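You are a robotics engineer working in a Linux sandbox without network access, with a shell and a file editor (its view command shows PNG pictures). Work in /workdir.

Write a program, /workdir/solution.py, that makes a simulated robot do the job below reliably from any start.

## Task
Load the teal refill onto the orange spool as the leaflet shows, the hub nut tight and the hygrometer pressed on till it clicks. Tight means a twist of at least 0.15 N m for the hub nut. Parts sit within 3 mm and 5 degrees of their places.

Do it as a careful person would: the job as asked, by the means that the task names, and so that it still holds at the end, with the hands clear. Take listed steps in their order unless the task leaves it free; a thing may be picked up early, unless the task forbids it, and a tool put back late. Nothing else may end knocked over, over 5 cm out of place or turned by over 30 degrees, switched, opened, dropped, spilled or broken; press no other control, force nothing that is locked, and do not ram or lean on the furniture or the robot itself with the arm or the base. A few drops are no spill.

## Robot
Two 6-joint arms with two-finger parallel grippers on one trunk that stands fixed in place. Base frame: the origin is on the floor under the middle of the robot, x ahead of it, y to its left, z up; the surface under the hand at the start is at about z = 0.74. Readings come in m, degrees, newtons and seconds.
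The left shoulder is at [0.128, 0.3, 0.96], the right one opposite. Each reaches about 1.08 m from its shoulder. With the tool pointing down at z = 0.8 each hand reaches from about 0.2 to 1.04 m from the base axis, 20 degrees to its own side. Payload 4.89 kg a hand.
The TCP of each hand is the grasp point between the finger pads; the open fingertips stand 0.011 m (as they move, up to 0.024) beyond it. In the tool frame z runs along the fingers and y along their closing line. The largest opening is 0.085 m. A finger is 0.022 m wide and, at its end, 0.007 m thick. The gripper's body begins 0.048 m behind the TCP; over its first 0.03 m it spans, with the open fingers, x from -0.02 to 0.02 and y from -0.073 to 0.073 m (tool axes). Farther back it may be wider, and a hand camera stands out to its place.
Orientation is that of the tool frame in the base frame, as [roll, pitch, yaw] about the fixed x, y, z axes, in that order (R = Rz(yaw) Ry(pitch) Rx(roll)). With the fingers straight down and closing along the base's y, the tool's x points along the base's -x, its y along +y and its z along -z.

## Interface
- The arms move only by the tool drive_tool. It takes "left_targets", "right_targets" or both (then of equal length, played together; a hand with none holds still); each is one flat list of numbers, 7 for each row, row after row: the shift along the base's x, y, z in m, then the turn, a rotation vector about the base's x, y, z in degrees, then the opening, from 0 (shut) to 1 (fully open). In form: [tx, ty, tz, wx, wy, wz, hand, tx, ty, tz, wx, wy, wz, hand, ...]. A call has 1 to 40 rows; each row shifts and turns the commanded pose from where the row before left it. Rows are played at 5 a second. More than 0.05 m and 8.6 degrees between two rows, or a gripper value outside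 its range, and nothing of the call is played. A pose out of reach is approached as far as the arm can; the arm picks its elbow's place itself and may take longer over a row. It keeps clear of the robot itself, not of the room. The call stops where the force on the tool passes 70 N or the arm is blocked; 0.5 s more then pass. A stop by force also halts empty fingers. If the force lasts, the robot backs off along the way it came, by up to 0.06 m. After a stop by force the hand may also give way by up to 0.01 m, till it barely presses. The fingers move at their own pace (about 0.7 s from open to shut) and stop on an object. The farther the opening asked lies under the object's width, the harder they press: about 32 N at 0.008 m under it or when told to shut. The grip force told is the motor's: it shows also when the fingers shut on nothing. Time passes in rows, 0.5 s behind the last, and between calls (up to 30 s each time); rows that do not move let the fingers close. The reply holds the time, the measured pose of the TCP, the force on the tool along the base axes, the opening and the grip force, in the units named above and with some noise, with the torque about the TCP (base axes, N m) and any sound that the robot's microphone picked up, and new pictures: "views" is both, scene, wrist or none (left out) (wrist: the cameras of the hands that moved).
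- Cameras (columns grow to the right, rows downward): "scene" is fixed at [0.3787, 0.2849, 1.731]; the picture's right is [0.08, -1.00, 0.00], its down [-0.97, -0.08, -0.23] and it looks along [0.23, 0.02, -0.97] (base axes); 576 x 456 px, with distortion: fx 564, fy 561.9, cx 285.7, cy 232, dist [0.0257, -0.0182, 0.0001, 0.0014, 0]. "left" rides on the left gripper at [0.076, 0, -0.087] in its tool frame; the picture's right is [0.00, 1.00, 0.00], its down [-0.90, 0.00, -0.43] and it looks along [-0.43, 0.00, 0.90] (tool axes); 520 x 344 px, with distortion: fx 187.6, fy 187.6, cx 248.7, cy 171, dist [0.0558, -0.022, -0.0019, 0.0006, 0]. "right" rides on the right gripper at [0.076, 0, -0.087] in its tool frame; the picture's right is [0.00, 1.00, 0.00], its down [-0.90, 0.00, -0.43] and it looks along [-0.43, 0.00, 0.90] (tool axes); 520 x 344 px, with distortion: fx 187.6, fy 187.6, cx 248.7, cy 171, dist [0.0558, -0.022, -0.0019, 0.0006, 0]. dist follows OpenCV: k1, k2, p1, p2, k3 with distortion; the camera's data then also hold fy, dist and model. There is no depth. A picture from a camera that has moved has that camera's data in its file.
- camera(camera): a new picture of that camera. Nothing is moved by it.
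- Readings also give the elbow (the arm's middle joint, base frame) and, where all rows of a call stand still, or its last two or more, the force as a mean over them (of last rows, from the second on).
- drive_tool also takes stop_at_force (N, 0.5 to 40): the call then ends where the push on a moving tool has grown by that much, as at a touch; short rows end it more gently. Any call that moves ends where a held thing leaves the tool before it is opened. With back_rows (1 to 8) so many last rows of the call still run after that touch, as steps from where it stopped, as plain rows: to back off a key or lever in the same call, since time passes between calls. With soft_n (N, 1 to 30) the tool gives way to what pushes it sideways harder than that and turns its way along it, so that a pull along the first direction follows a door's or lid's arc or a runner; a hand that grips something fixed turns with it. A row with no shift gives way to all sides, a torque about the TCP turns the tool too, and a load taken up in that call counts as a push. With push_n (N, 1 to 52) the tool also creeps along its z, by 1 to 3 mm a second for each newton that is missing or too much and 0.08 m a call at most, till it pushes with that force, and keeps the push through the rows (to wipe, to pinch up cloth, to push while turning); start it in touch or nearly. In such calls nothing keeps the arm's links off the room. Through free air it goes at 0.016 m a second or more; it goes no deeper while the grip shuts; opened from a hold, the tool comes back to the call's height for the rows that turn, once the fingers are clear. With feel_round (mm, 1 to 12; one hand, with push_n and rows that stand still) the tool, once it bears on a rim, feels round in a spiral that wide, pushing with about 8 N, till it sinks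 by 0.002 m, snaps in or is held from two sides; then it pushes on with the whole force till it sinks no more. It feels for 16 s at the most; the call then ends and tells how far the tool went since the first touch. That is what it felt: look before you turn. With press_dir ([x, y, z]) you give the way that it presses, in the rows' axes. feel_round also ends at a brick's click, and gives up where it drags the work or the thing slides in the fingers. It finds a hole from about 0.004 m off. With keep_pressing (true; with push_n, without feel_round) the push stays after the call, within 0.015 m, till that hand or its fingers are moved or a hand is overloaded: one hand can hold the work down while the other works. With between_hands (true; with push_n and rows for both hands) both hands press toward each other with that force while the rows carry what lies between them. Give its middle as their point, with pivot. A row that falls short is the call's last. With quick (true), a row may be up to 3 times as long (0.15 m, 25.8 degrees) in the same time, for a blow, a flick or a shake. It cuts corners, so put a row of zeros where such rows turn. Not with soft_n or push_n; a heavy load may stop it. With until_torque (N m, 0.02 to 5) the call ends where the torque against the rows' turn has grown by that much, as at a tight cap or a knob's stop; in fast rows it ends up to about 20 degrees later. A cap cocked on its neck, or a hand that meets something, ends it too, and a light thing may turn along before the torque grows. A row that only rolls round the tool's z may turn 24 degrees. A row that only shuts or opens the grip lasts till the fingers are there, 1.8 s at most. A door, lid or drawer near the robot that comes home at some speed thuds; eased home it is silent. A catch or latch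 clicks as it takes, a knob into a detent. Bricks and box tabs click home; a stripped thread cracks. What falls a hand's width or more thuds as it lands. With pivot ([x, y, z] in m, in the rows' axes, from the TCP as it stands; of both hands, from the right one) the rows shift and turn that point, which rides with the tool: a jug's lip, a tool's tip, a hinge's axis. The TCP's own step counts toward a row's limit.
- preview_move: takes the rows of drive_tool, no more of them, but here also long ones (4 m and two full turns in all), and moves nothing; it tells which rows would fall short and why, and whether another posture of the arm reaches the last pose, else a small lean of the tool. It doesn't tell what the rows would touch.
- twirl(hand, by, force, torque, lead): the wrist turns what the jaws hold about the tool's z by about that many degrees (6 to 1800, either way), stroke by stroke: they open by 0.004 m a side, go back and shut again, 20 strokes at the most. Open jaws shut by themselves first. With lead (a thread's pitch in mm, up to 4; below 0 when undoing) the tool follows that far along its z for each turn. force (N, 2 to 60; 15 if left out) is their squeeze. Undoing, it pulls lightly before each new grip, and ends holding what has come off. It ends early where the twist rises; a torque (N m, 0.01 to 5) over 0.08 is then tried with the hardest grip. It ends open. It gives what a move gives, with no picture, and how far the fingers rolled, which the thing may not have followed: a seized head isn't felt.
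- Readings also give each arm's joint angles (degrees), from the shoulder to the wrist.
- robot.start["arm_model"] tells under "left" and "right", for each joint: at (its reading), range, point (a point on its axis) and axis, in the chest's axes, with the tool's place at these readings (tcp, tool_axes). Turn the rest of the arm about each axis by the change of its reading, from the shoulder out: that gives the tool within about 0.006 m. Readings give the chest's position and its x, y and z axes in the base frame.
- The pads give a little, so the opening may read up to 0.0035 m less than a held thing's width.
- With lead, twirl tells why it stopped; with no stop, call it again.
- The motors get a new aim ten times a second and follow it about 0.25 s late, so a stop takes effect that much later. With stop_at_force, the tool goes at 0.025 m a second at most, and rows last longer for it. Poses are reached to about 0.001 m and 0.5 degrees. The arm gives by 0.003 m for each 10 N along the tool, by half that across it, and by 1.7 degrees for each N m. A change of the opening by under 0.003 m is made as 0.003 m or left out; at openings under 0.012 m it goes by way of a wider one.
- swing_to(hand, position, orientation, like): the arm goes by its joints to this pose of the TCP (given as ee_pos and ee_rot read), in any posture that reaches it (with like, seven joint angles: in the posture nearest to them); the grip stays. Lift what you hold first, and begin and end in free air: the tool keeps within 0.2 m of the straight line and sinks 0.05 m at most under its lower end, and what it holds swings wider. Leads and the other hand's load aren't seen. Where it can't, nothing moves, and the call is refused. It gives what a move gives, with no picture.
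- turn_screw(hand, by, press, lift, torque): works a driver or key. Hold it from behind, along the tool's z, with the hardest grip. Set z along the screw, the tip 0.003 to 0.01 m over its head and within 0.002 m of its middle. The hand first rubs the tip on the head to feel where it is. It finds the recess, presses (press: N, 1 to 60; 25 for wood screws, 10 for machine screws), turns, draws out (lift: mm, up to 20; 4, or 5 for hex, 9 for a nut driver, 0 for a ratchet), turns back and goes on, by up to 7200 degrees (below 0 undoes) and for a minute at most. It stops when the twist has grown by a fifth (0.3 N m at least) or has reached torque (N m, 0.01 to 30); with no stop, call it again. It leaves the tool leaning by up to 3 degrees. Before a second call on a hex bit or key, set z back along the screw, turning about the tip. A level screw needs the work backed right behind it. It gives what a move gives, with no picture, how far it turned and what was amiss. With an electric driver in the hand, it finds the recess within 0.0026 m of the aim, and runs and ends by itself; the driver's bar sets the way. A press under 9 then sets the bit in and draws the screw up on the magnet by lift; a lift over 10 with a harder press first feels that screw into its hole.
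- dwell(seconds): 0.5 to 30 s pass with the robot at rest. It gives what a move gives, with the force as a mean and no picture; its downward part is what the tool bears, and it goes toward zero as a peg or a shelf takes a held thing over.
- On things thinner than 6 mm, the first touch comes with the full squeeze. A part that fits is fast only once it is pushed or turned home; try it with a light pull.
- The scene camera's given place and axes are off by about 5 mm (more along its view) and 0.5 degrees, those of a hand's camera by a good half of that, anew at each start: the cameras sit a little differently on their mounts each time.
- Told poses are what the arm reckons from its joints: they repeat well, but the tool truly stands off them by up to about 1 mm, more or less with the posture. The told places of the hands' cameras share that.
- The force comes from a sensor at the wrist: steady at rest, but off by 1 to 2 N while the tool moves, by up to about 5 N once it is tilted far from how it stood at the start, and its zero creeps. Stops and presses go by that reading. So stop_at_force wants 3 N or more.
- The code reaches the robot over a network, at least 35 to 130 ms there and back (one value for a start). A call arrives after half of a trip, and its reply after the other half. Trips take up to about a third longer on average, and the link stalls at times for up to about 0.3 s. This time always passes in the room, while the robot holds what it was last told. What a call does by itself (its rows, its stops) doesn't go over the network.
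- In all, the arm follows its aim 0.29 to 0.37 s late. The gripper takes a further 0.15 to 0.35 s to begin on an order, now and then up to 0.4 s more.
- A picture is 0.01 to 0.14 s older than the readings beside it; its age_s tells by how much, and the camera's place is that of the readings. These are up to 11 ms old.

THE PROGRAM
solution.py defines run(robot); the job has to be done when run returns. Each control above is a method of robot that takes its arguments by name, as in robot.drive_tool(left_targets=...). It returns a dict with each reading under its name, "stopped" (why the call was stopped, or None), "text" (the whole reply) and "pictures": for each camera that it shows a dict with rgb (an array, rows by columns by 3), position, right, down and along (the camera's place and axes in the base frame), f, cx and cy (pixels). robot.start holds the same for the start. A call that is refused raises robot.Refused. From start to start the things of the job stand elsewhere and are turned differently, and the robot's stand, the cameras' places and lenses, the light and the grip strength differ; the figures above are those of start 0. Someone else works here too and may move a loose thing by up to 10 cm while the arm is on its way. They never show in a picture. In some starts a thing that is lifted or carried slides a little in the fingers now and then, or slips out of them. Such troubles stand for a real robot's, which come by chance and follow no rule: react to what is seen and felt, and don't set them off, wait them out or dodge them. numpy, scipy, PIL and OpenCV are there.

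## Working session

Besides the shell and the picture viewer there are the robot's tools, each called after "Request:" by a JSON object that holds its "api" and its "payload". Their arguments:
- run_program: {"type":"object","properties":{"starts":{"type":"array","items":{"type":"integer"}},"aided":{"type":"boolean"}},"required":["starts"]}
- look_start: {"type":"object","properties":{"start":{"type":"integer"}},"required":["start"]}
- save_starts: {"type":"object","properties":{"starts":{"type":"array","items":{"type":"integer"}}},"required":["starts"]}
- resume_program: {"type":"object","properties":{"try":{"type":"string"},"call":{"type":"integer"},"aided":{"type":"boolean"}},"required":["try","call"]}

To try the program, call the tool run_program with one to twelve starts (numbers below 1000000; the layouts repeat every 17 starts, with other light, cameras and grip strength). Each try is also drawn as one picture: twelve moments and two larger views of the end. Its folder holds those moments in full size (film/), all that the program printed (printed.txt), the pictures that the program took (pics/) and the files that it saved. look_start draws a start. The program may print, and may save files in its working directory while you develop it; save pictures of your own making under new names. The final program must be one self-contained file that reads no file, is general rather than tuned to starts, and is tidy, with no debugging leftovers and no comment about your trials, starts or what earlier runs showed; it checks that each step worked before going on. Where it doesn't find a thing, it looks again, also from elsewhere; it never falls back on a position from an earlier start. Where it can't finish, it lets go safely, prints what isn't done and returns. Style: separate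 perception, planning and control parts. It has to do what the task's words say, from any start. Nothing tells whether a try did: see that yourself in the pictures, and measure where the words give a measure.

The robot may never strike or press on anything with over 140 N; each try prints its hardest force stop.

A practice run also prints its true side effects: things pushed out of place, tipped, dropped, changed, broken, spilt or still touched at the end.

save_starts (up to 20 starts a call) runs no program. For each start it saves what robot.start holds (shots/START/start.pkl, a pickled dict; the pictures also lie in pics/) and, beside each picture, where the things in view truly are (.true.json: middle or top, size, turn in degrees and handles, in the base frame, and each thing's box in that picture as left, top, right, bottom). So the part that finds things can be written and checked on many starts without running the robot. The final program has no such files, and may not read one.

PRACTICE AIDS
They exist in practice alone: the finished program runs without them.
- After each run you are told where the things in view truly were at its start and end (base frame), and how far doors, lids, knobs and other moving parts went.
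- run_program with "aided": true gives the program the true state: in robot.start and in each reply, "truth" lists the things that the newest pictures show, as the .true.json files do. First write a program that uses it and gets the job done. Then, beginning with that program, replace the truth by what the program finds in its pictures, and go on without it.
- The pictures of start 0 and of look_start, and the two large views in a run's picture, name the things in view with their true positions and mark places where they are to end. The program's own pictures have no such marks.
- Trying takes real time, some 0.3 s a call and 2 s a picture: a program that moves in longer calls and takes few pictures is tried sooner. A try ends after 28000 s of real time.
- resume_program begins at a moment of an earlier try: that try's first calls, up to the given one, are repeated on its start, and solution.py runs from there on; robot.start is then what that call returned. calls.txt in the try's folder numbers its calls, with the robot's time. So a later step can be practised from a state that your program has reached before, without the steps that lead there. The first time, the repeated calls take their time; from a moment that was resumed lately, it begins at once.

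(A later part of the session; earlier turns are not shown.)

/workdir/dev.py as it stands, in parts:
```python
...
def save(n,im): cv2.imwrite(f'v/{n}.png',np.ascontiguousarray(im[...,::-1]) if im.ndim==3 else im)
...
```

View /workdir/runs/036_start201/film.png

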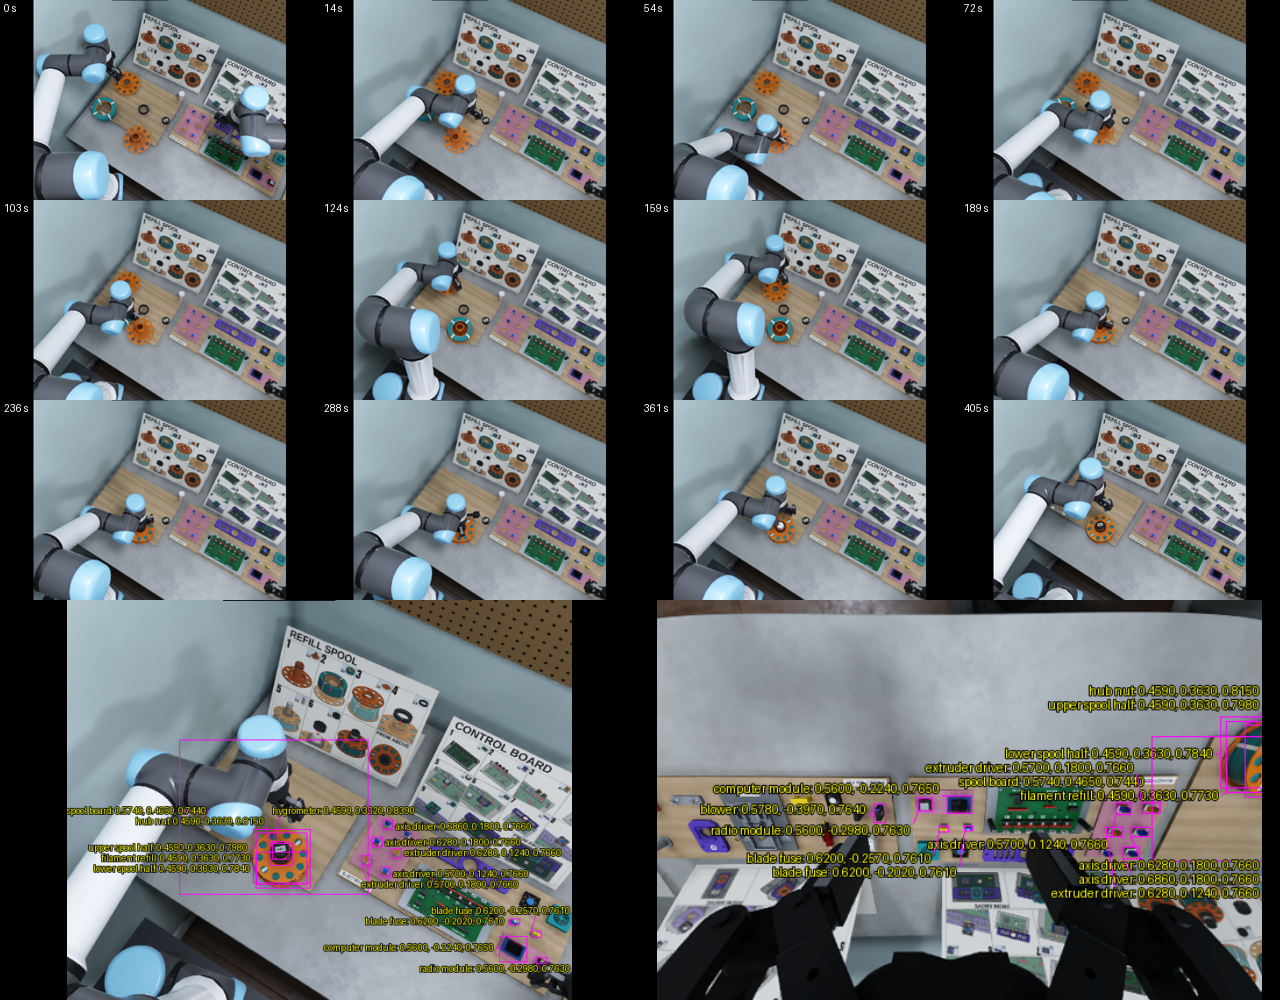

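Request:
{"api": "run_program", "payload": {"starts": [212,213,214,215,216,217,218,220,221,223,226,228]}}

```text
start 212: the program ran to its end; ended at 413 s after 170 calls; force stops 0; side effects: none; picture: runs/037_start212/film.png
truly, at the start (base frame, m): lower spool half middle [0.585, 0.244, 0.784], turned -92.0 degrees; filament refill middle [0.514, 0.419, 0.769], turned 46.0 degrees; upper spool half middle [0.732, 0.477, 0.759], turned -92.0 degrees; desiccant pod middle [0.791, 0.098, 0.757], turned 0.0 degrees; hub nut middle [0.752, 0.347, 0.755], turned -155.0 degrees; hygrometer middle [0.706, 0.244, 0.757], turned -163.0 degrees; extruder driver middle [0.57, 0.08, 0.766], turned -90.0 degrees; axis driver middle [0.57, 0.024, 0.766], turned 90.0 degrees; axis driver middle [0.628, 0.08, 0.766], turned 90.0 degrees; extruder driver middle [0.628, 0.024, 0.766], turned -90.0 degrees; axis driver middle [0.686, 0.08, 0.766], turned -90.0 degrees; axis driver middle [0.686, 0.024, 0.766], turned -90.0 degrees; control board middle [0.576, -0.152, 0.776], turned -90.0 degrees; electronics board middle [0.618, -0.152, 0.749], turned -90.0 degrees; fan bridge middle [0.7, -0.152, 0.755], turned -90.0 degrees; spool board middle [0.655, 0.367, 0.744], turned -92.0 degrees
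truly, at the end (base frame, m): lower spool half middle [0.588, 0.246, 0.784], turned -94.0 degrees; filament refill middle [0.588, 0.246, 0.773], turned 49.0 degrees; upper spool half middle [0.588, 0.246, 0.798], turned -166.0 degrees; desiccant pod middle [0.588, 0.246, 0.795], turned 77.0 degrees; hub nut middle [0.588, 0.246, 0.815], turned 147.0 degrees; hygrometer middle [0.588, 0.246, 0.839], turned -166.0 degrees; spool board middle [0.655, 0.367, 0.744], turned -92.0 degrees; extruder driver middle [0.57, 0.08, 0.766], turned -90.0 degrees; axis driver middle [0.628, 0.08, 0.766], turned 90.0 degrees; computer module middle [0.56, -0.324, 0.765], turned -90.0 degrees; axis driver middle [0.686, 0.08, 0.766], turned -90.0 degrees; axis driver middle [0.57, 0.024, 0.766], turned 90.0 degrees; extruder driver middle [0.628, 0.024, 0.766], turned -90.0 degrees; control board middle [0.576, -0.152, 0.776], turned -90.0 degrees; radio module middle [0.56, -0.398, 0.763], turned -90.0 degrees; blade fuse middle [0.62, -0.302, 0.761], turned -90.0 degrees
The spool is loaded.

start 213: the program ran to its end; ended at 380 s after 170 calls; force stops 0; side effects: none; picture: runs/037_start213/film.png
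truly, at the start (base frame, m): lower spool half middle [0.525, 0.332, 0.784], turned 96.0 degrees; filament refill middle [0.469, 0.51, 0.769], turned -73.0 degrees; upper spool half middle [0.659, 0.577, 0.759], turned -90.0 degrees; desiccant pod middle [0.66, 0.274, 0.791], turned 81.0 degrees; hub nut middle [0.656, 0.443, 0.755], turned -90.0 degrees; hygrometer middle [0.691, 0.358, 0.757], turned 171.0 degrees; axis driver middle [0.52, 0.124, 0.766], turned 90.0 degrees; extruder driver middle [0.52, 0.18, 0.766], turned -90.0 degrees; extruder driver middle [0.578, 0.124, 0.766], turned -90.0 degrees; axis driver middle [0.578, 0.18, 0.766], turned 90.0 degrees; control board middle [0.526, -0.052, 0.776], turned -90.0 degrees; spool board middle [0.585, 0.465, 0.744], turned -90.0 degrees; axis driver middle [0.636, 0.124, 0.766], turned -90.0 degrees; electronics board middle [0.568, -0.052, 0.749], turned -90.0 degrees; axis driver middle [0.636, 0.18, 0.766], turned -90.0 degrees; fan bridge middle [0.65, -0.052, 0.755], turned -90.0 degrees
truly, at the end (base frame, m): lower spool half middle [0.53, 0.331, 0.784], turned 90.0 degrees; filament refill middle [0.53, 0.331, 0.773], turned -73.0 degrees; upper spool half middle [0.53, 0.331, 0.798], turned -127.0 degrees; desiccant pod middle [0.529, 0.332, 0.795], turned 73.0 degrees; hub nut middle [0.53, 0.331, 0.815], turned -143.0 degrees; hygrometer middle [0.529, 0.332, 0.839], turned 176.0 degrees; spool board middle [0.585, 0.465, 0.744], turned -90.0 degrees; computer module middle [0.51, -0.224, 0.765], turned -90.0 degrees; extruder driver middle [0.52, 0.18, 0.766], turned -90.0 degrees; radio module middle [0.51, -0.298, 0.763], turned -90.0 degrees; axis driver middle [0.578, 0.18, 0.766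], turned 90.0 degrees; blade fuse middle [0.57, -0.257, 0.761], turned -90.0 degrees; blade fuse middle [0.57, -0.202, 0.761], turned -90.0 degrees; axis driver middle [0.636, 0.18, 0.766], turned -90.0 degrees; axis driver middle [0.52, 0.124, 0.766], turned 90.0 degrees; blower middle [0.528, -0.397, 0.764], turned -90.0 degrees
mount the upper spool half: the upper spool half has moved
mount the upper spool half: stopped in row 5 (left hand): the held thing left the tool; the commanded pose is now the measured one
The spool is loaded.

start 214: the program ran to its end; ended at 644 s after 234 calls; force stops 0; side effects: none; picture: runs/037_start214/film.png
truly, at the start (base frame, m): lower spool half middle [0.557, 0.303, 0.784], turned 141.0 degrees; filament refill middle [0.524, 0.488, 0.769], turned 83.0 degrees; upper spool half middle [0.71, 0.559, 0.759], turned 117.0 degrees; desiccant pod middle [0.777, 0.152, 0.782], turned -3.0 degrees; hub nut middle [0.762, 0.237, 0.755], turned 0.0 degrees; hygrometer middle [0.765, 0.371, 0.757], turned 135.0 degrees; axis driver middle [0.57, 0.074, 0.766], turned 90.0 degrees; extruder driver middle [0.628, 0.074, 0.766], turned -90.0 degrees; extruder driver middle [0.57, 0.13, 0.766], turned -90.0 degrees; axis driver middle [0.628, 0.13, 0.766], turned 90.0 degrees; axis driver middle [0.686, 0.074, 0.766], turned -90.0 degrees; axis driver middle [0.686, 0.13, 0.766], turned -90.0 degrees; control board middle [0.576, -0.102, 0.776], turned -90.0 degrees; electronics board middle [0.618, -0.102, 0.749], turned -90.0 degrees; fan bridge middle [0.7, -0.102, 0.755], turned -90.0 degrees; control board leaflet middle [0.852, -0.102, 0.873], turned -90.0 degrees
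truly, at the end (base frame, m): lower spool half middle [0.562, 0.304, 0.784], turned 138.0 degrees; filament refill middle [0.562, 0.304, 0.773], turned 66.0 degrees; upper spool half middle [0.562, 0.304, 0.798], turned 67.0 degrees; desiccant pod middle [0.747, 0.13, 0.756], turned 0.0 degrees; hub nut middle [0.562, 0.304, 0.815], turned -46.0 degrees; hygrometer middle [0.765, 0.371, 0.757], turned 135.0 degrees; spool board middle [0.653, 0.42, 0.744], turned -90.0 degrees; extruder driver middle [0.57, 0.13, 0.766], turned -90.0 degrees; axis driver middle [0.628, 0.13, 0.766], turned 90.0 degrees; computer module middle [0.56, -0.274, 0.765], turned -90.0 degrees; axis driver middle [0.686, 0.13, 0.766], turned -90.0 degrees; radio module middle [0.56, -0.348, 0.763], turned -90.0 degrees; axis driver middle [0.57, 0.074, 0.766], turned 90.0 degrees; extruder driver middle [0.628, 0.074, 0.766], turned -90.0 degrees; blade fuse middle [0.62, -0.252, 0.761], turned -90.0 degrees; blade fuse middle [0.62, -0.307, 0.761], turned -90.0 degrees
mount the desiccant pod: stopped in row 8 (left hand): the held thing left the tool; the commanded pose is now the measured one
mount the desiccant pod: the desiccant pod is out of reach
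mount the desiccant pod: the desiccant pod is out of reach
mount the desiccant pod: the desiccant pod is out of reach
mount the desiccant pod: the desiccant pod is out of reach
mount the desiccant pod: the desiccant pod is out of reach
mount the desiccant pod: the desiccant pod is out of reach
mount the desiccant pod: the desiccant pod is out of reach
mount the desiccant pod: the desiccant pod is out of reach
mount the desiccant pod: the desiccant pod is out of reach
mount the desiccant pod: the desiccant pod is out of reach
mount the desiccant pod: the desiccant pod is out of reach
mount the desiccant pod: the desiccant pod is out of reach
mount the desiccant pod: the desiccant pod is out of reach
could not mount the desiccant pod
Not done: desiccant pod, hygrometer

start 215: the program ran to its end; ended at 414 s after 175 calls; force stops 0; side effects: none; picture: runs/037_start215/film.png
truly, at the start (base frame, m): lower spool half middle [0.495, 0.263, 0.784], turned -2.0 degrees; filament refill middle [0.494, 0.48, 0.769], turned 7.0 degrees; upper spool half middle [0.677, 0.532, 0.759], turned -90.0 degrees; desiccant pod middle [0.73, 0.299, 0.791], turned -120.0 degrees; hub nut middle [0.675, 0.398, 0.755], turned -90.0 degrees; hygrometer middle [0.673, 0.332, 0.757], turned 83.0 degrees; axis driver middle [0.52, 0.074, 0.766], turned 90.0 degrees; extruder driver middle [0.578, 0.074, 0.766], turned -90.0 degrees; extruder driver middle [0.52, 0.13, 0.766], turned -90.0 degrees; axis driver middle [0.578, 0.13, 0.766], turned 90.0 degrees; control board middle [0.526, -0.102, 0.776], turned -90.0 degrees; axis driver middle [0.636, 0.074, 0.766], turned -90.0 degrees; electronics board middle [0.568, -0.102, 0.749], turned -90.0 degrees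; axis driver middle [0.636, 0.13, 0.766], turned -90.0 degrees; fan bridge middle [0.65, -0.102, 0.755], turned -90.0 degrees; spool board middle [0.603, 0.42, 0.744], turned -90.0 degrees
truly, at the end (base frame, m): lower spool half middle [0.484, 0.267, 0.784], turned -15.0 degrees; filament refill middle [0.484, 0.268, 0.773], turned 2.0 degrees; upper spool half middle [0.484, 0.268, 0.798], turned 164.0 degrees; desiccant pod middle [0.484, 0.268, 0.795], turned -125.0 degrees; hub nut middle [0.484, 0.267, 0.815], turned -116.0 degrees; hygrometer middle [0.484, 0.268, 0.839], turned 74.0 degrees; spool board middle [0.603, 0.42, 0.744], turned -90.0 degrees; computer module middle [0.51, -0.274, 0.765], turned -90.0 degrees; extruder driver middle [0.52, 0.13, 0.766], turned -90.0 degrees; axis driver middle [0.578, 0.13, 0.766], turned 90.0 degrees; radio module middle [0.51, -0.348, 0.763], turned -90.0 degrees; blade fuse middle [0.57, -0.252, 0.761], turned -90.0 degrees; axis driver middle [0.636, 0.13, 0.766], turned -90.0 degrees; blade fuse middle [0.57, -0.307, 0.761], turned -90.0 degrees; axis driver middle [0.52, 0.074, 0.766], turned 90.0 degrees; extruder driver middle [0.578, 0.074, 0.766], turned -90.0 degrees
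The spool is loaded.

start 216: the program ran to its end; ended at 363 s after 157 calls; force stops 0; side effects: none; picture: runs/037_start216/film.png
truly, at the start (base frame, m): lower spool half middle [0.671, 0.223, 0.784], turned -4.0 degrees; filament refill middle [0.659, 0.409, 0.769], turned -93.0 degrees; upper spool half middle [0.829, 0.482, 0.759], turned -90.0 degrees; desiccant pod middle [0.886, 0.192, 0.791], turned -14.0 degrees; hub nut middle [0.827, 0.348, 0.755], turned -90.0 degrees; hygrometer middle [0.861, 0.274, 0.757], turned 37.0 degrees; axis driver middle [0.67, 0.024, 0.766], turned 90.0 degrees; extruder driver middle [0.67, 0.08, 0.766], turned -90.0 degrees; extruder driver middle [0.728, 0.024, 0.766], turned -90.0 degrees; control board middle [0.676, -0.152, 0.776], turned -90.0 degrees; axis driver middle [0.728, 0.08, 0.766], turned 90.0 degrees; electronics board middle [0.718, -0.152, 0.749], turned -90.0 degrees; axis driver middle [0.786, 0.024, 0.766], turned -90.0 degrees; axis driver middle [0.786, 0.08, 0.766], turned -90.0 degrees; fan bridge middle [0.8, -0.152, 0.755], turned -90.0 degrees; computer module middle [0.66, -0.324, 0.765], turned -90.0 degrees
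truly, at the end (base frame, m): lower spool half middle [0.675, 0.222, 0.784], turned -6.0 degrees; filament refill middle [0.675, 0.221, 0.773], turned -114.0 degrees; upper spool half middle [0.675, 0.221, 0.798], turned 175.0 degrees; desiccant pod middle [0.675, 0.221, 0.795], turned -18.0 degrees; hub nut middle [0.675, 0.222, 0.815], turned -150.0 degrees; hygrometer middle [0.675, 0.221, 0.839], turned 39.0 degrees; spool board middle [0.756, 0.369, 0.744], turned -90.0 degrees; extruder driver middle [0.67, 0.08, 0.766], turned -90.0 degrees; axis driver middle [0.728, 0.08, 0.766], turned 90.0 degrees; axis driver middle [0.786, 0.08, 0.766], turned -90.0 degrees; axis driver middle [0.67, 0.024, 0.766], turned 90.0 degrees; extruder driver middle [0.728, 0.024, 0.766], turned -90.0 degrees; axis driver middle [0.786, 0.024, 0.766], turned -90.0 degrees; computer module middle [0.66, -0.324, 0.765], turned -90.0 degrees; spool leaflet middle [1.022, 0.37, 0.873], turned -90.0 degrees; radio module middle [0.66, -0.398, 0.763], turned -90.0 degrees
mount the hygrometer: the hygrometer has moved
The spool is loaded.

start 217: the program ran to its end; ended at 501 s after 206 calls; force stops 0; side effects: none; picture: runs/037_start217/film.png
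truly, at the start (base frame, m): lower spool half middle [0.538, 0.256, 0.784], turned 4.0 degrees; filament refill middle [0.517, 0.437, 0.769], turned -69.0 degrees; upper spool half middle [0.696, 0.477, 0.759], turned -88.0 degrees; desiccant pod middle [0.706, 0.171, 0.791], turned 40.0 degrees; hub nut middle [0.721, 0.343, 0.755], turned -18.0 degrees; hygrometer middle [0.72, 0.261, 0.757], turned -88.0 degrees; extruder driver middle [0.57, 0.08, 0.766], turned -90.0 degrees; axis driver middle [0.57, 0.024, 0.766], turned 90.0 degrees; axis driver middle [0.628, 0.08, 0.766], turned 90.0 degrees; extruder driver middle [0.628, 0.024, 0.766], turned -90.0 degrees; axis driver middle [0.686, 0.08, 0.766], turned -90.0 degrees; axis driver middle [0.686, 0.024, 0.766], turned -90.0 degrees; control board middle [0.576, -0.152, 0.776], turned -90.0 degrees; electronics board middle [0.618, -0.152, 0.749], turned -90.0 degrees; fan bridge middle [0.7, -0.152, 0.755], turned -90.0 degrees; spool board middle [0.625, 0.363, 0.744], turned -88.0 degrees
truly, at the end (base frame, m): lower spool half middle [0.544, 0.255, 0.784], turned -1.0 degrees; filament refill middle [0.545, 0.256, 0.773], turned -76.0 degrees; upper spool half middle [0.544, 0.256, 0.798], turned -144.0 degrees; desiccant pod middle [0.544, 0.256, 0.795], turned 101.0 degrees; hub nut middle [0.544, 0.255, 0.815], turned -73.0 degrees; hygrometer middle [0.544, 0.256, 0.839], turned -90.0 degrees; spool board middle [0.625, 0.363, 0.744], turned -88.0 degrees; extruder driver middle [0.57, 0.08, 0.766], turned -90.0 degrees; axis driver middle [0.628, 0.08, 0.766], turned 90.0 degrees; computer module middle [0.56, -0.324, 0.765], turned -90.0 degrees; axis driver middle [0.686, 0.08, 0.766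], turned -90.0 degrees; axis driver middle [0.57, 0.024, 0.766], turned 90.0 degrees; extruder driver middle [0.628, 0.024, 0.766], turned -90.0 degrees; control board middle [0.576, -0.152, 0.776], turned -90.0 degrees; radio module middle [0.56, -0.398, 0.763], turned -90.0 degrees; blade fuse middle [0.62, -0.302, 0.761], turned -90.0 degrees
mount the desiccant pod: stopped in row 7 (left hand): the held thing left the tool; the commanded pose is now the measured one
The spool is loaded.

start 218: the program ran to its end; ended at 408 s after 172 calls; force stops 0; side effects: none; picture: runs/037_start218/film.png
truly, at the start (base frame, m): lower spool half middle [0.407, 0.354, 0.783], turned 25.0 degrees; filament refill middle [0.453, 0.585, 0.769], turned -115.0 degrees; upper spool half middle [0.648, 0.577, 0.759], turned -90.0 degrees; desiccant pod middle [0.716, 0.275, 0.791], turned -71.0 degrees; hub nut middle [0.564, 0.414, 0.755], turned 56.0 degrees; hygrometer middle [0.57, 0.281, 0.757], turned 144.0 degrees; axis driver middle [0.57, 0.124, 0.766], turned 90.0 degrees; extruder driver middle [0.57, 0.18, 0.766], turned -90.0 degrees; extruder driver middle [0.628, 0.124, 0.766], turned -90.0 degrees; control board middle [0.576, -0.052, 0.776], turned -90.0 degrees; axis driver middle [0.628, 0.18, 0.766], turned 90.0 degrees; electronics board middle [0.618, -0.052, 0.749], turned -90.0 degrees; axis driver middle [0.686, 0.124, 0.766], turned -90.0 degrees; spool board middle [0.574, 0.464, 0.744], turned -90.0 degrees; axis driver middle [0.686, 0.18, 0.766], turned -90.0 degrees; fan bridge middle [0.7, -0.052, 0.755], turned -90.0 degrees
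truly, at the end (base frame, m): lower spool half middle [0.462, 0.37, 0.784], turned 23.0 degrees; filament refill middle [0.462, 0.371, 0.773], turned -104.0 degrees; upper spool half middle [0.462, 0.37, 0.798], turned -157.0 degrees; hub nut middle [0.462, 0.37, 0.815], turned 2.0 degrees; hygrometer middle [0.461, 0.371, 0.839], turned 147.0 degrees; spool board middle [0.575, 0.465, 0.744], turned -90.0 degrees; extruder driver middle [0.57, 0.18, 0.766], turned -90.0 degrees; computer module middle [0.56, -0.224, 0.765], turned -90.0 degrees; radio module middle [0.56, -0.298, 0.763], turned -90.0 degrees; axis driver middle [0.628, 0.18, 0.766], turned 90.0 degrees; blade fuse middle [0.62, -0.257, 0.761], turned -90.0 degrees; axis driver middle [0.57, 0.124, 0.766], turned 90.0 degrees; blade fuse middle [0.62, -0.202, 0.761], turned -90.0 degrees; blower middle [0.578, -0.397, 0.764], turned -90.0 degrees; axis driver middle [0.686, 0.18, 0.766], turned -90.0 degrees; extruder driver middle [0.628, 0.124, 0.766], turned -90.0 degrees
The spool is loaded.

start 220: the program ran to its end; ended at 340 s after 148 calls; force stops 0; side effects: none; picture: runs/037_start220/film.png
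truly, at the start (base frame, m): lower spool half middle [0.587, 0.245, 0.784], turned -90.0 degrees; filament refill middle [0.531, 0.493, 0.769], turned -35.0 degrees; upper spool half middle [0.727, 0.482, 0.759], turned -90.0 degrees; desiccant pod middle [0.706, 0.167, 0.791], turned 39.0 degrees; hub nut middle [0.725, 0.348, 0.755], turned -90.0 degrees; hygrometer middle [0.757, 0.276, 0.757], turned 51.0 degrees; axis driver middle [0.57, 0.024, 0.766], turned 90.0 degrees; extruder driver middle [0.628, 0.024, 0.766], turned -90.0 degrees; extruder driver middle [0.57, 0.08, 0.766], turned -90.0 degrees; axis driver middle [0.628, 0.08, 0.766], turned 90.0 degrees; axis driver middle [0.686, 0.024, 0.766], turned -90.0 degrees; axis driver middle [0.686, 0.08, 0.766], turned -90.0 degrees; control board middle [0.576, -0.152, 0.776], turned -90.0 degrees; electronics board middle [0.618, -0.152, 0.749], turned -90.0 degrees; fan bridge middle [0.7, -0.152, 0.755], turned -90.0 degrees; control board leaflet middle [0.852, -0.152, 0.873], turned -90.0 degrees
truly, at the end (base frame, m): lower spool half middle [0.591, 0.243, 0.784], turned -96.0 degrees; filament refill middle [0.591, 0.243, 0.773], turned 10.0 degrees; upper spool half middle [0.591, 0.243, 0.798], turned -168.0 degrees; desiccant pod middle [0.59, 0.243, 0.795], turned 34.0 degrees; hub nut middle [0.591, 0.243, 0.815], turned -154.0 degrees; hygrometer middle [0.59, 0.243, 0.839], turned 57.0 degrees; spool board middle [0.653, 0.37, 0.744], turned -90.0 degrees; extruder driver middle [0.57, 0.08, 0.766], turned -90.0 degrees; axis driver middle [0.628, 0.08, 0.766], turned 90.0 degrees; computer module middle [0.56, -0.324, 0.765], turned -90.0 degrees; axis driver middle [0.686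, 0.08, 0.766], turned -90.0 degrees; axis driver middle [0.57, 0.024, 0.766], turned 90.0 degrees; extruder driver middle [0.628, 0.024, 0.766], turned -90.0 degrees; control board middle [0.576, -0.152, 0.776], turned -90.0 degrees; radio module middle [0.56, -0.398, 0.763], turned -90.0 degrees; blade fuse middle [0.62, -0.302, 0.761], turned -90.0 degrees
The spool is loaded.

start 221: the program ran to its end; ended at 429 s after 173 calls; force stops 0; side effects: none; picture: runs/037_start221/film.png
truly, at the start (base frame, m): lower spool half middle [0.586, 0.221, 0.784], turned 91.0 degrees; filament refill middle [0.48, 0.409, 0.767], turned -12.0 degrees; upper spool half middle [0.727, 0.482, 0.759], turned -90.0 degrees; desiccant pod middle [0.779, 0.1, 0.755], turned -179.0 degrees; hub nut middle [0.725, 0.348, 0.755], turned -90.0 degrees; hygrometer middle [0.787, 0.346, 0.757], turned -178.0 degrees; axis driver middle [0.57, 0.024, 0.766], turned 90.0 degrees; extruder driver middle [0.57, 0.08, 0.766], turned -90.0 degrees; extruder driver middle [0.628, 0.024, 0.766], turned -90.0 degrees; axis driver middle [0.628, 0.08, 0.766], turned 90.0 degrees; axis driver middle [0.686, 0.024, 0.766], turned -90.0 degrees; spool board middle [0.653, 0.37, 0.744], turned -90.0 degrees; control board middle [0.576, -0.152, 0.776], turned -90.0 degrees; axis driver middle [0.686, 0.08, 0.766], turned -90.0 degrees; electronics board middle [0.618, -0.152, 0.749], turned -90.0 degrees
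truly, at the end (base frame, m): lower spool half middle [0.589, 0.22, 0.784], turned 89.0 degrees; filament refill middle [0.589, 0.219, 0.773], turned -19.0 degrees; upper spool half middle [0.589, 0.22, 0.798], turned -162.0 degrees; desiccant pod middle [0.589, 0.22, 0.795], turned -84.0 degrees; hub nut middle [0.589, 0.22, 0.815], turned -149.0 degrees; hygrometer middle [0.589, 0.22, 0.839], turned -173.0 degrees; spool board middle [0.653, 0.37, 0.744], turned -90.0 degrees; extruder driver middle [0.57, 0.08, 0.766], turned -90.0 degrees; axis driver middle [0.628, 0.08, 0.766], turned 90.0 degrees; computer module middle [0.56, -0.324, 0.765], turned -90.0 degrees; axis driver middle [0.686, 0.08, 0.766], turned -90.0 degrees; axis driver middle [0.57, 0.024, 0.766], turned 90.0 degrees; extruder driver middle [0.628, 0.024, 0.766], turned -90.0 degrees; control board middle [0.576, -0.152, 0.776], turned -90.0 degrees; radio module middle [0.56, -0.398, 0.763], turned -90.0 degrees; blade fuse middle [0.62, -0.302, 0.761], turned -90.0 degrees
The spool is loaded.

start 223: the program ran to its end; ended at 391 s after 169 calls; force stops 0; side effects: none; picture: runs/037_start223/film.png
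truly, at the start (base frame, m): lower spool half middle [0.459, 0.259, 0.784], turned -106.0 degrees; filament refill middle [0.473, 0.454, 0.769], turned 114.0 degrees; upper spool half middle [0.677, 0.482, 0.759], turned -90.0 degrees; desiccant pod middle [0.575, 0.222, 0.791], turned 3.0 degrees; hub nut middle [0.675, 0.348, 0.755], turned -90.0 degrees; hygrometer middle [0.688, 0.161, 0.756], turned 97.0 degrees; extruder driver middle [0.578, 0.024, 0.766], turned -90.0 degrees; axis driver middle [0.52, 0.024, 0.766], turned 90.0 degrees; axis driver middle [0.578, 0.08, 0.766], turned 90.0 degrees; axis driver middle [0.636, 0.024, 0.766], turned -90.0 degrees; extruder driver middle [0.52, 0.08, 0.766], turned -90.0 degrees; axis driver middle [0.636, 0.08, 0.766], turned -90.0 degrees; control board middle [0.526, -0.152, 0.776], turned -90.0 degrees; electronics board middle [0.568, -0.152, 0.749], turned -90.0 degrees; fan bridge middle [0.65, -0.152, 0.755], turned -90.0 degrees; control board leaflet middle [0.802, -0.152, 0.873], turned -90.0 degrees
truly, at the end (base frame, m): lower spool half middle [0.496, 0.293, 0.784], turned -111.0 degrees; filament refill middle [0.496, 0.293, 0.773], turned 104.0 degrees; upper spool half middle [0.496, 0.293, 0.798], turned -147.0 degrees; desiccant pod middle [0.495, 0.293, 0.795], turned 1.0 degrees; hub nut middle [0.496, 0.293, 0.815], turned -147.0 degrees; hygrometer middle [0.495, 0.293, 0.839], turned 177.0 degrees; spool board middle [0.603, 0.37, 0.744], turned -90.0 degrees; extruder driver middle [0.52, 0.08, 0.766], turned -90.0 degrees; computer module middle [0.51, -0.324, 0.765], turned -90.0 degrees; axis driver middle [0.578, 0.08, 0.766], turned 90.0 degrees; blade fuse middle [0.57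, -0.302, 0.761], turned -90.0 degrees; axis driver middle [0.636, 0.08, 0.766], turned -90.0 degrees; control board middle [0.526, -0.152, 0.776], turned -90.0 degrees; radio module middle [0.51, -0.398, 0.763], turned -90.0 degrees; axis driver middle [0.52, 0.024, 0.766], turned 90.0 degrees; blade fuse middle [0.57, -0.357, 0.761], turned -90.0 degrees
The spool is loaded.

start 226: the program ran to its end; ended at 327 s after 146 calls; force stops 0; side effects: none; picture: runs/037_start226/film.png
truly, at the start (base frame, m): lower spool half middle [0.526, 0.295, 0.784], turned -90.0 degrees; filament refill middle [0.455, 0.467, 0.769], turned 48.0 degrees; upper spool half middle [0.665, 0.533, 0.759], turned -90.0 degrees; desiccant pod middle [0.682, 0.29, 0.791], turned -175.0 degrees; hub nut middle [0.705, 0.376, 0.755], turned -78.0 degrees; hygrometer middle [0.594, 0.419, 0.757], turned -178.0 degrees; extruder driver middle [0.578, 0.074, 0.766], turned -90.0 degrees; axis driver middle [0.52, 0.074, 0.766], turned 90.0 degrees; axis driver middle [0.636, 0.074, 0.766], turned -90.0 degrees; axis driver middle [0.578, 0.13, 0.766], turned 90.0 degrees; extruder driver middle [0.52, 0.13, 0.766], turned -90.0 degrees; axis driver middle [0.636, 0.13, 0.766], turned -90.0 degrees; control board middle [0.526, -0.102, 0.776], turned -90.0 degrees; electronics board middle [0.568, -0.102, 0.749], turned -90.0 degrees; fan bridge middle [0.65, -0.102, 0.755], turned -90.0 degrees; control board leaflet middle [0.802, -0.102, 0.873], turned -90.0 degrees
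truly, at the end (base frame, m): lower spool half middle [0.53, 0.297, 0.784], turned -92.0 degrees; filament refill middle [0.53, 0.297, 0.773], turned 51.0 degrees; upper spool half middle [0.53, 0.297, 0.798], turned -164.0 degrees; desiccant pod middle [0.53, 0.297, 0.795], turned -174.0 degrees; hub nut middle [0.53, 0.297, 0.815], turned -153.0 degrees; hygrometer middle [0.53, 0.297, 0.839], turned 175.0 degrees; spool board middle [0.592, 0.42, 0.744], turned -90.0 degrees; computer module middle [0.51, -0.274, 0.765], turned -90.0 degrees; extruder driver middle [0.52, 0.13, 0.766], turned -90.0 degrees; axis driver middle [0.578, 0.13, 0.766], turned 90.0 degrees; radio module middle [0.51, -0.348, 0.763], turned -90.0 degrees; blade fuse middle [0.57, -0.252, 0.761], turned -90.0 degrees; blade fuse middle [0.57, -0.307, 0.761], turned -90.0 degrees; axis driver middle [0.636, 0.13, 0.766], turned -90.0 degrees; axis driver middle [0.52, 0.074, 0.766], turned 90.0 degrees; control board middle [0.526, -0.102, 0.776], turned -90.0 degrees
The spool is loaded.

start 228: the program ran to its end; ended at 342 s after 145 calls; force stops 0; side effects: none; picture: runs/037_start228/film.png
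truly, at the start (base frame, m): lower spool half middle [0.59, 0.232, 0.784], turned -88.0 degrees; filament refill middle [0.502, 0.426, 0.769], turned -67.0 degrees; upper spool half middle [0.723, 0.473, 0.759], turned -88.0 degrees; desiccant pod middle [0.79, 0.346, 0.791], turned 100.0 degrees; hub nut middle [0.725, 0.339, 0.755], turned -88.0 degrees; hygrometer middle [0.731, 0.258, 0.757], turned -88.0 degrees; extruder driver middle [0.57, 0.08, 0.766], turned -90.0 degrees; axis driver middle [0.57, 0.024, 0.766], turned 90.0 degrees; axis driver middle [0.628, 0.08, 0.766], turned 90.0 degrees; extruder driver middle [0.628, 0.024, 0.766], turned -90.0 degrees; axis driver middle [0.686, 0.08, 0.766], turned -90.0 degrees; axis driver middle [0.686, 0.024, 0.766], turned -90.0 degrees; control board middle [0.576, -0.152, 0.776], turned -90.0 degrees; electronics board middle [0.618, -0.152, 0.749], turned -90.0 degrees; spool board middle [0.652, 0.359, 0.744], turned -88.0 degrees; fan bridge middle [0.7, -0.152, 0.755], turned -90.0 degrees
truly, at the end (base frame, m): lower spool half middle [0.594, 0.233, 0.784], turned -92.0 degrees; filament refill middle [0.594, 0.233, 0.773], turned -74.0 degrees; upper spool half middle [0.594, 0.233, 0.798], turned -164.0 degrees; desiccant pod middle [0.594, 0.234, 0.795], turned 95.0 degrees; hub nut middle [0.594, 0.233, 0.815], turned -148.0 degrees; hygrometer middle [0.594, 0.234, 0.839], turned -96.0 degrees; spool board middle [0.652, 0.359, 0.744], turned -88.0 degrees; extruder driver middle [0.57, 0.08, 0.766], turned -90.0 degrees; axis driver middle [0.628, 0.08, 0.766], turned 90.0 degrees; axis driver middle [0.686, 0.08, 0.766], turned -90.0 degrees; computer module middle [0.56, -0.324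, 0.765], turned -90.0 degrees; axis driver middle [0.57, 0.024, 0.766], turned 90.0 degrees; extruder driver middle [0.628, 0.024, 0.766], turned -90.0 degrees; control board middle [0.576, -0.152, 0.776], turned -90.0 degrees; radio module middle [0.56, -0.398, 0.763], turned -90.0 degrees; axis driver middle [0.686, 0.024, 0.766], turned -90.0 degrees
The spool is loaded.
```

```bash
cd /workdir; cp solution.py final_v1.py; ls runs/037_start214/pics | tr '\n' ' '; sed -n '100,160p' runs/037_start214/calls.txt | tr '\n' ';'
```

```text
000_left.json 000_left.png 000_right.json 000_right.png 000_scene.json 000_scene.png 002_scene.json 002_scene.png 003_left.json 003_left.png 005_left.json 005_left.png 008_left.json 008_left.png 010_left.json 010_left.png 013_left.json 013_left.png 016_left.json 016_left.png 018_left.json 018_left.png 021_left.json 021_left.png 024_left.json 024_left.png 026_left.json 026_left.png 029_left.json 029_left.png 035_left.json 035_left.png 038_left.json 038_left.png 046_left.json 046_left.png 048_left.json 048_left.png 051_left.json 051_left.png 053_left.json 053_left.png 056_left.json 056_left.png 063_left.json 063_left.png 065_left.json 065_left.png 073_left.json 073_left.png 075_left.json 075_left.png 077_left.json 077_left.png 080_left.json 080_left.png 083_left.json 083_left.png 089_left.json 089_left.png 092_left.json 092_left.png 125_left.json 125_left.png 128_left.json 128_left.png 130_left.json 130_left.png 132_left.json 132_left.png 134_left.json 134_left.png 143_left.json 143_left.png 146_left.json 146_left.png 149_left.json 149_left.png 151_left.json 151_left.png 153_left.json 153_left.png 155_left.json 155_left.png 159_left.json 159_left.png 161_left.json 161_left.png 163_left.json 163_left.png 166_left.json 166_left.png 169_left.json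 169_left.png 171_left.json 171_left.png 173_left.json 173_left.png 176_left.json 176_left.png 179_left.json 179_left.png 181_left.json 181_left.png 183_left.json 183_left.png 186_left.json 186_left.png 189_left.json 189_left.png 191_left.json 191_left.png 193_left.json 193_left.png 196_left.json 196_left.png 199_left.json 199_left.png 201_left.json 201_left.png 203_left.json 203_left.png 206_left.json 206_left.png 209_left.json 209_left.png 211_left.json 211_left.png 213_left.json 213_left.png 216_left.json 216_left.png 219_left.json 219_left.png 221_left.json 221_left.png 223_left.json 223_left.png 226_left.json 226_left.png 229_left.json 229_left.png 231_left.json 231_left.png 233_left.json 233_left.png 235_left.json 235_left.png 239_left.json 239_left.png 241_left.json 241_left.png 243_left.json 243_left.png 245_left.json 245_left.png 249_left.json 249_left.png 251_left.json 251_left.png 253_left.json 253_left.png 255_left.json 255_left.png 258_left.json 258_left.png 261_left.json 261_left.png 263_left.json 263_left.png 265_left.json 265_left.png 269_left.json 269_left.png 271_left.json 271_left.png 273_left.json 273_left.png 275_left.json 275_left.png 100 251.0 s camera;101 254.2 s drive_tool;102 254.2 s camera;103 257.2 s drive_tool;104 257.2 s camera;105 264.0 s drive_tool;106 264.1 s camera;107 267.2 s drive_tool;108 269.4 s drive_tool;109 271.6 s drive_tool;110 273.7 s drive_tool;111 275.2 s drive_tool;112 276.1 s drive_tool;113 279.5 s drive_tool;114 279.5 s camera;115 282.4 s drive_tool;116 282.5 s camera;117 298.8 s drive_tool;118 298.9 s camera;119 301.8 s drive_tool;120 301.8 s camera;121 305.4 s drive_tool;122 305.4 s camera;123 314.2 s drive_tool;124 314.2 s camera;125 318.4 s drive_tool;126 324.3 s drive_tool;127 324.3 s camera;128 327.3 s drive_tool;129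 327.3 s camera;130 330.9 s drive_tool;131 330.9 s camera;132 339.7 s drive_tool;133 339.7 s camera;134 343.9 s drive_tool;135 349.8 s drive_tool;136 349.9 s camera;137 352.8 s drive_tool;138 352.9 s camera;139 356.6 s drive_tool;140 356.6 s camera;141 365.3 s drive_tool;142 365.4 s camera;143 369.8 s drive_tool;144 375.8 s drive_tool;145 375.8 s camera;146 378.8 s drive_tool;147 378.8 s camera;148 382.5 s drive_tool;149 382.6 s camera;150 391.3 s drive_tool;151 391.4 s camera;152 395.8 s drive_tool;153 401.7 s drive_tool;154 401.8 s camera;155 404.7 s drive_tool;156 404.8 s camera;157 408.4 s drive_tool;158 408.4 s camera;159 417.2 s drive_tool;160 417.2 s camera;
```

View /workdir/runs/037_start214/film.png

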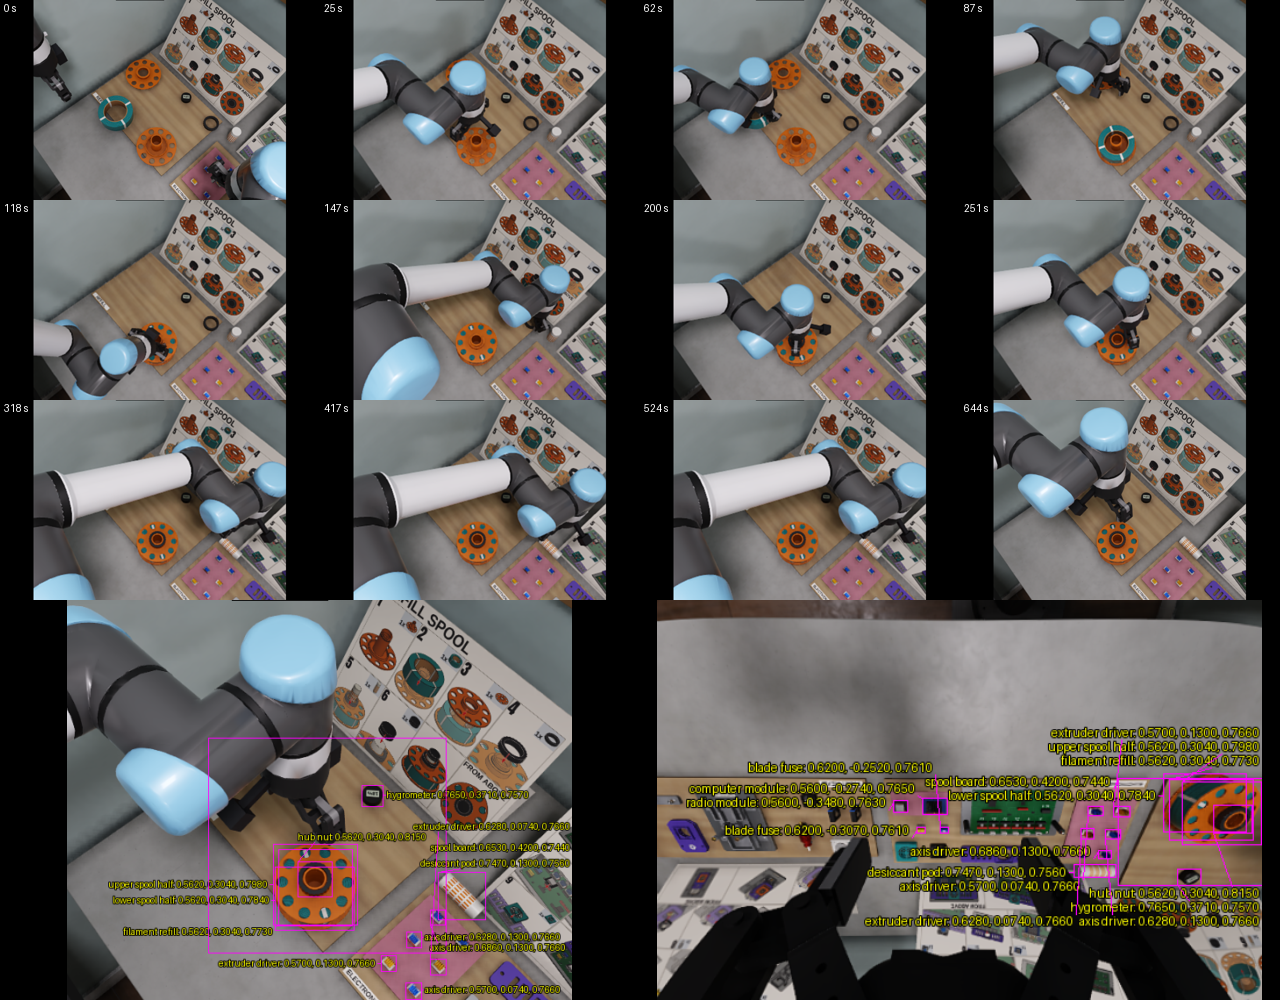

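```bash
cd /workdir && python3 -c "
from PIL import Image
import numpy as np
ims=[np.asarray(Image.open(f'runs/037_start214/pics/{n}_left.png').convert('RGB')) for n in ('134','149','151','153','155','146')]
Image.fromarray(np.vstack([np.hstack(ims[i:i+2]) for i in (0,2,4)])).save('v/x.png')"; cat runs/037_start214/pics/153_left.json; cat src/z_dev.py
```

```text
{"position": [0.7054, 0.2209, 0.9643], "right": [0.9963, 0.0858, 0.0031], "down": [0.0763, -0.9002, 0.4288], "along": [0.0395, -0.427, -0.9034], "f": 187.6, "cx": 248.7, "cy": 171.0, "fy": 187.6, "dist": [0.0558, -0.022, -0.0019, 0.0006, 0], "model": "radial", "age_s": 0.119}import pickle, time  #DEV
STATE = dict(n=0, truth={})  #DEV
def tlog(*a):  #DEV
    with open('trace.txt', 'a') as f: print(*a, file=f)  #DEV
def trace(hand, options):  #DEV
    r = hand.reply; s = hand.side  #DEV
    extra = [l[:220] for l in r['text'].split('\n') if not l.startswith(('clock', 'left_', 'right_', 'chest', 'left joints', 'right joints', 'stops so', 'hardest'))]  #DEV
    extra = ['TOUCH' if 'force on the tool changed by as much' in l else l for l in extra]  #DEV
    yaw, lean = tool_angles(hand.pose)  #DEV
    tlog('   ', r['clock'], s[0], r[s + '_ee_pos'], f'y{yaw:.0f} l{np.linalg.norm(lean):.1f}', 'F', r[s + '_force'], 'T', r[s + '_ft_torque'][2], 'w', r[s + '_width'], r[s + '_grip_force'], {k: v for k, v in options.items() if k not in ('pivot', 'press_dir')} or '', *extra)  #DEV
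LAST=[]  #DEV
def trace_fits(part, fits): LAST[:] = fits  #DEV
def trace_job(job):  #DEV
    STATE['job'] = job; camera = job.robot.camera  #DEV
    def wrapped(**k):  #DEV
        r = camera(**k); STATE['last'] = r  #DEV
        STATE['truth'].update({t['name']: t for t in r.get('truth') or []})  #DEV
        return r  #DEV
    job.hand.picture = lambda: wrapped(camera='left')['pictures']['left']  #DEV
def trace_view(view):  #DEV
    job = STATE['job']; STATE['n'] += 1; sc = job.scene  #DEV
    raw = lambda p: (p.p, p.R)  #DEV
    pickle.dump(dict(picture=STATE['last']['pictures']['left'], truth=STATE['last'].get('truth'), error=job.mount_error, width=job.hand.width, load=job.load and (job.load.part.name, raw(job.load.grip)), board=sc and raw(sc.board), poses=sc and {p.name: raw(q) for p, q in sc.poses.items()}, mounted=sc and [p.name for p in sc.mounted]), open(f"view{STATE['n']:03d}.pkl", 'wb'))  #DEV
def trace_note(tag, part, fit, expected=None):  #DEV
    if fit is None: return tlog(f"[{STATE['n']}]", tag, part.name, 'NONE')  #DEV
    out = f"[{STATE['n']}] {tag} {part.name} q{fit.quality:.2f} n{fit.count} c{np.round(part.centre(fit.pose), 4)} tilt {fit.pose.tilt:.1f} yaw {fit.pose.yaw:.0f}"  #DEV
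    if expected is not None: out += f" vs exp {np.round(1000 * (part.centre(fit.pose) - part.centre(expected)), 1)} {angle_between(fit.pose.axis, expected.axis):.1f}"  #DEV
    if tag == 'held': out += f" firm/slid {LAST[0].quality:.2f}/{LAST[1].quality:.2f}"  #DEV
    t = STATE['truth'].get(part.name)  #DEV
    if t: out += f" | ERR {np.round(1000 * (part.centre(fit.pose) - t['centre']), 1)} true tilt {t['tilt']} yaw {t['yaw']}"  #DEV
    tlog(out)  #DEV
def trace_plan(tag, stance):  #DEV
    tlog(tag, '' if stance is None else f'{np.round(stance.tool.p, 4)} y{tool_angles(stance.tool)[0]:.0f} l{np.linalg.norm(tool_angles(stance.tool)[1]):.0f} o{stance.opening:.3f} c{stance.cost:.2f}')  #DEV
```

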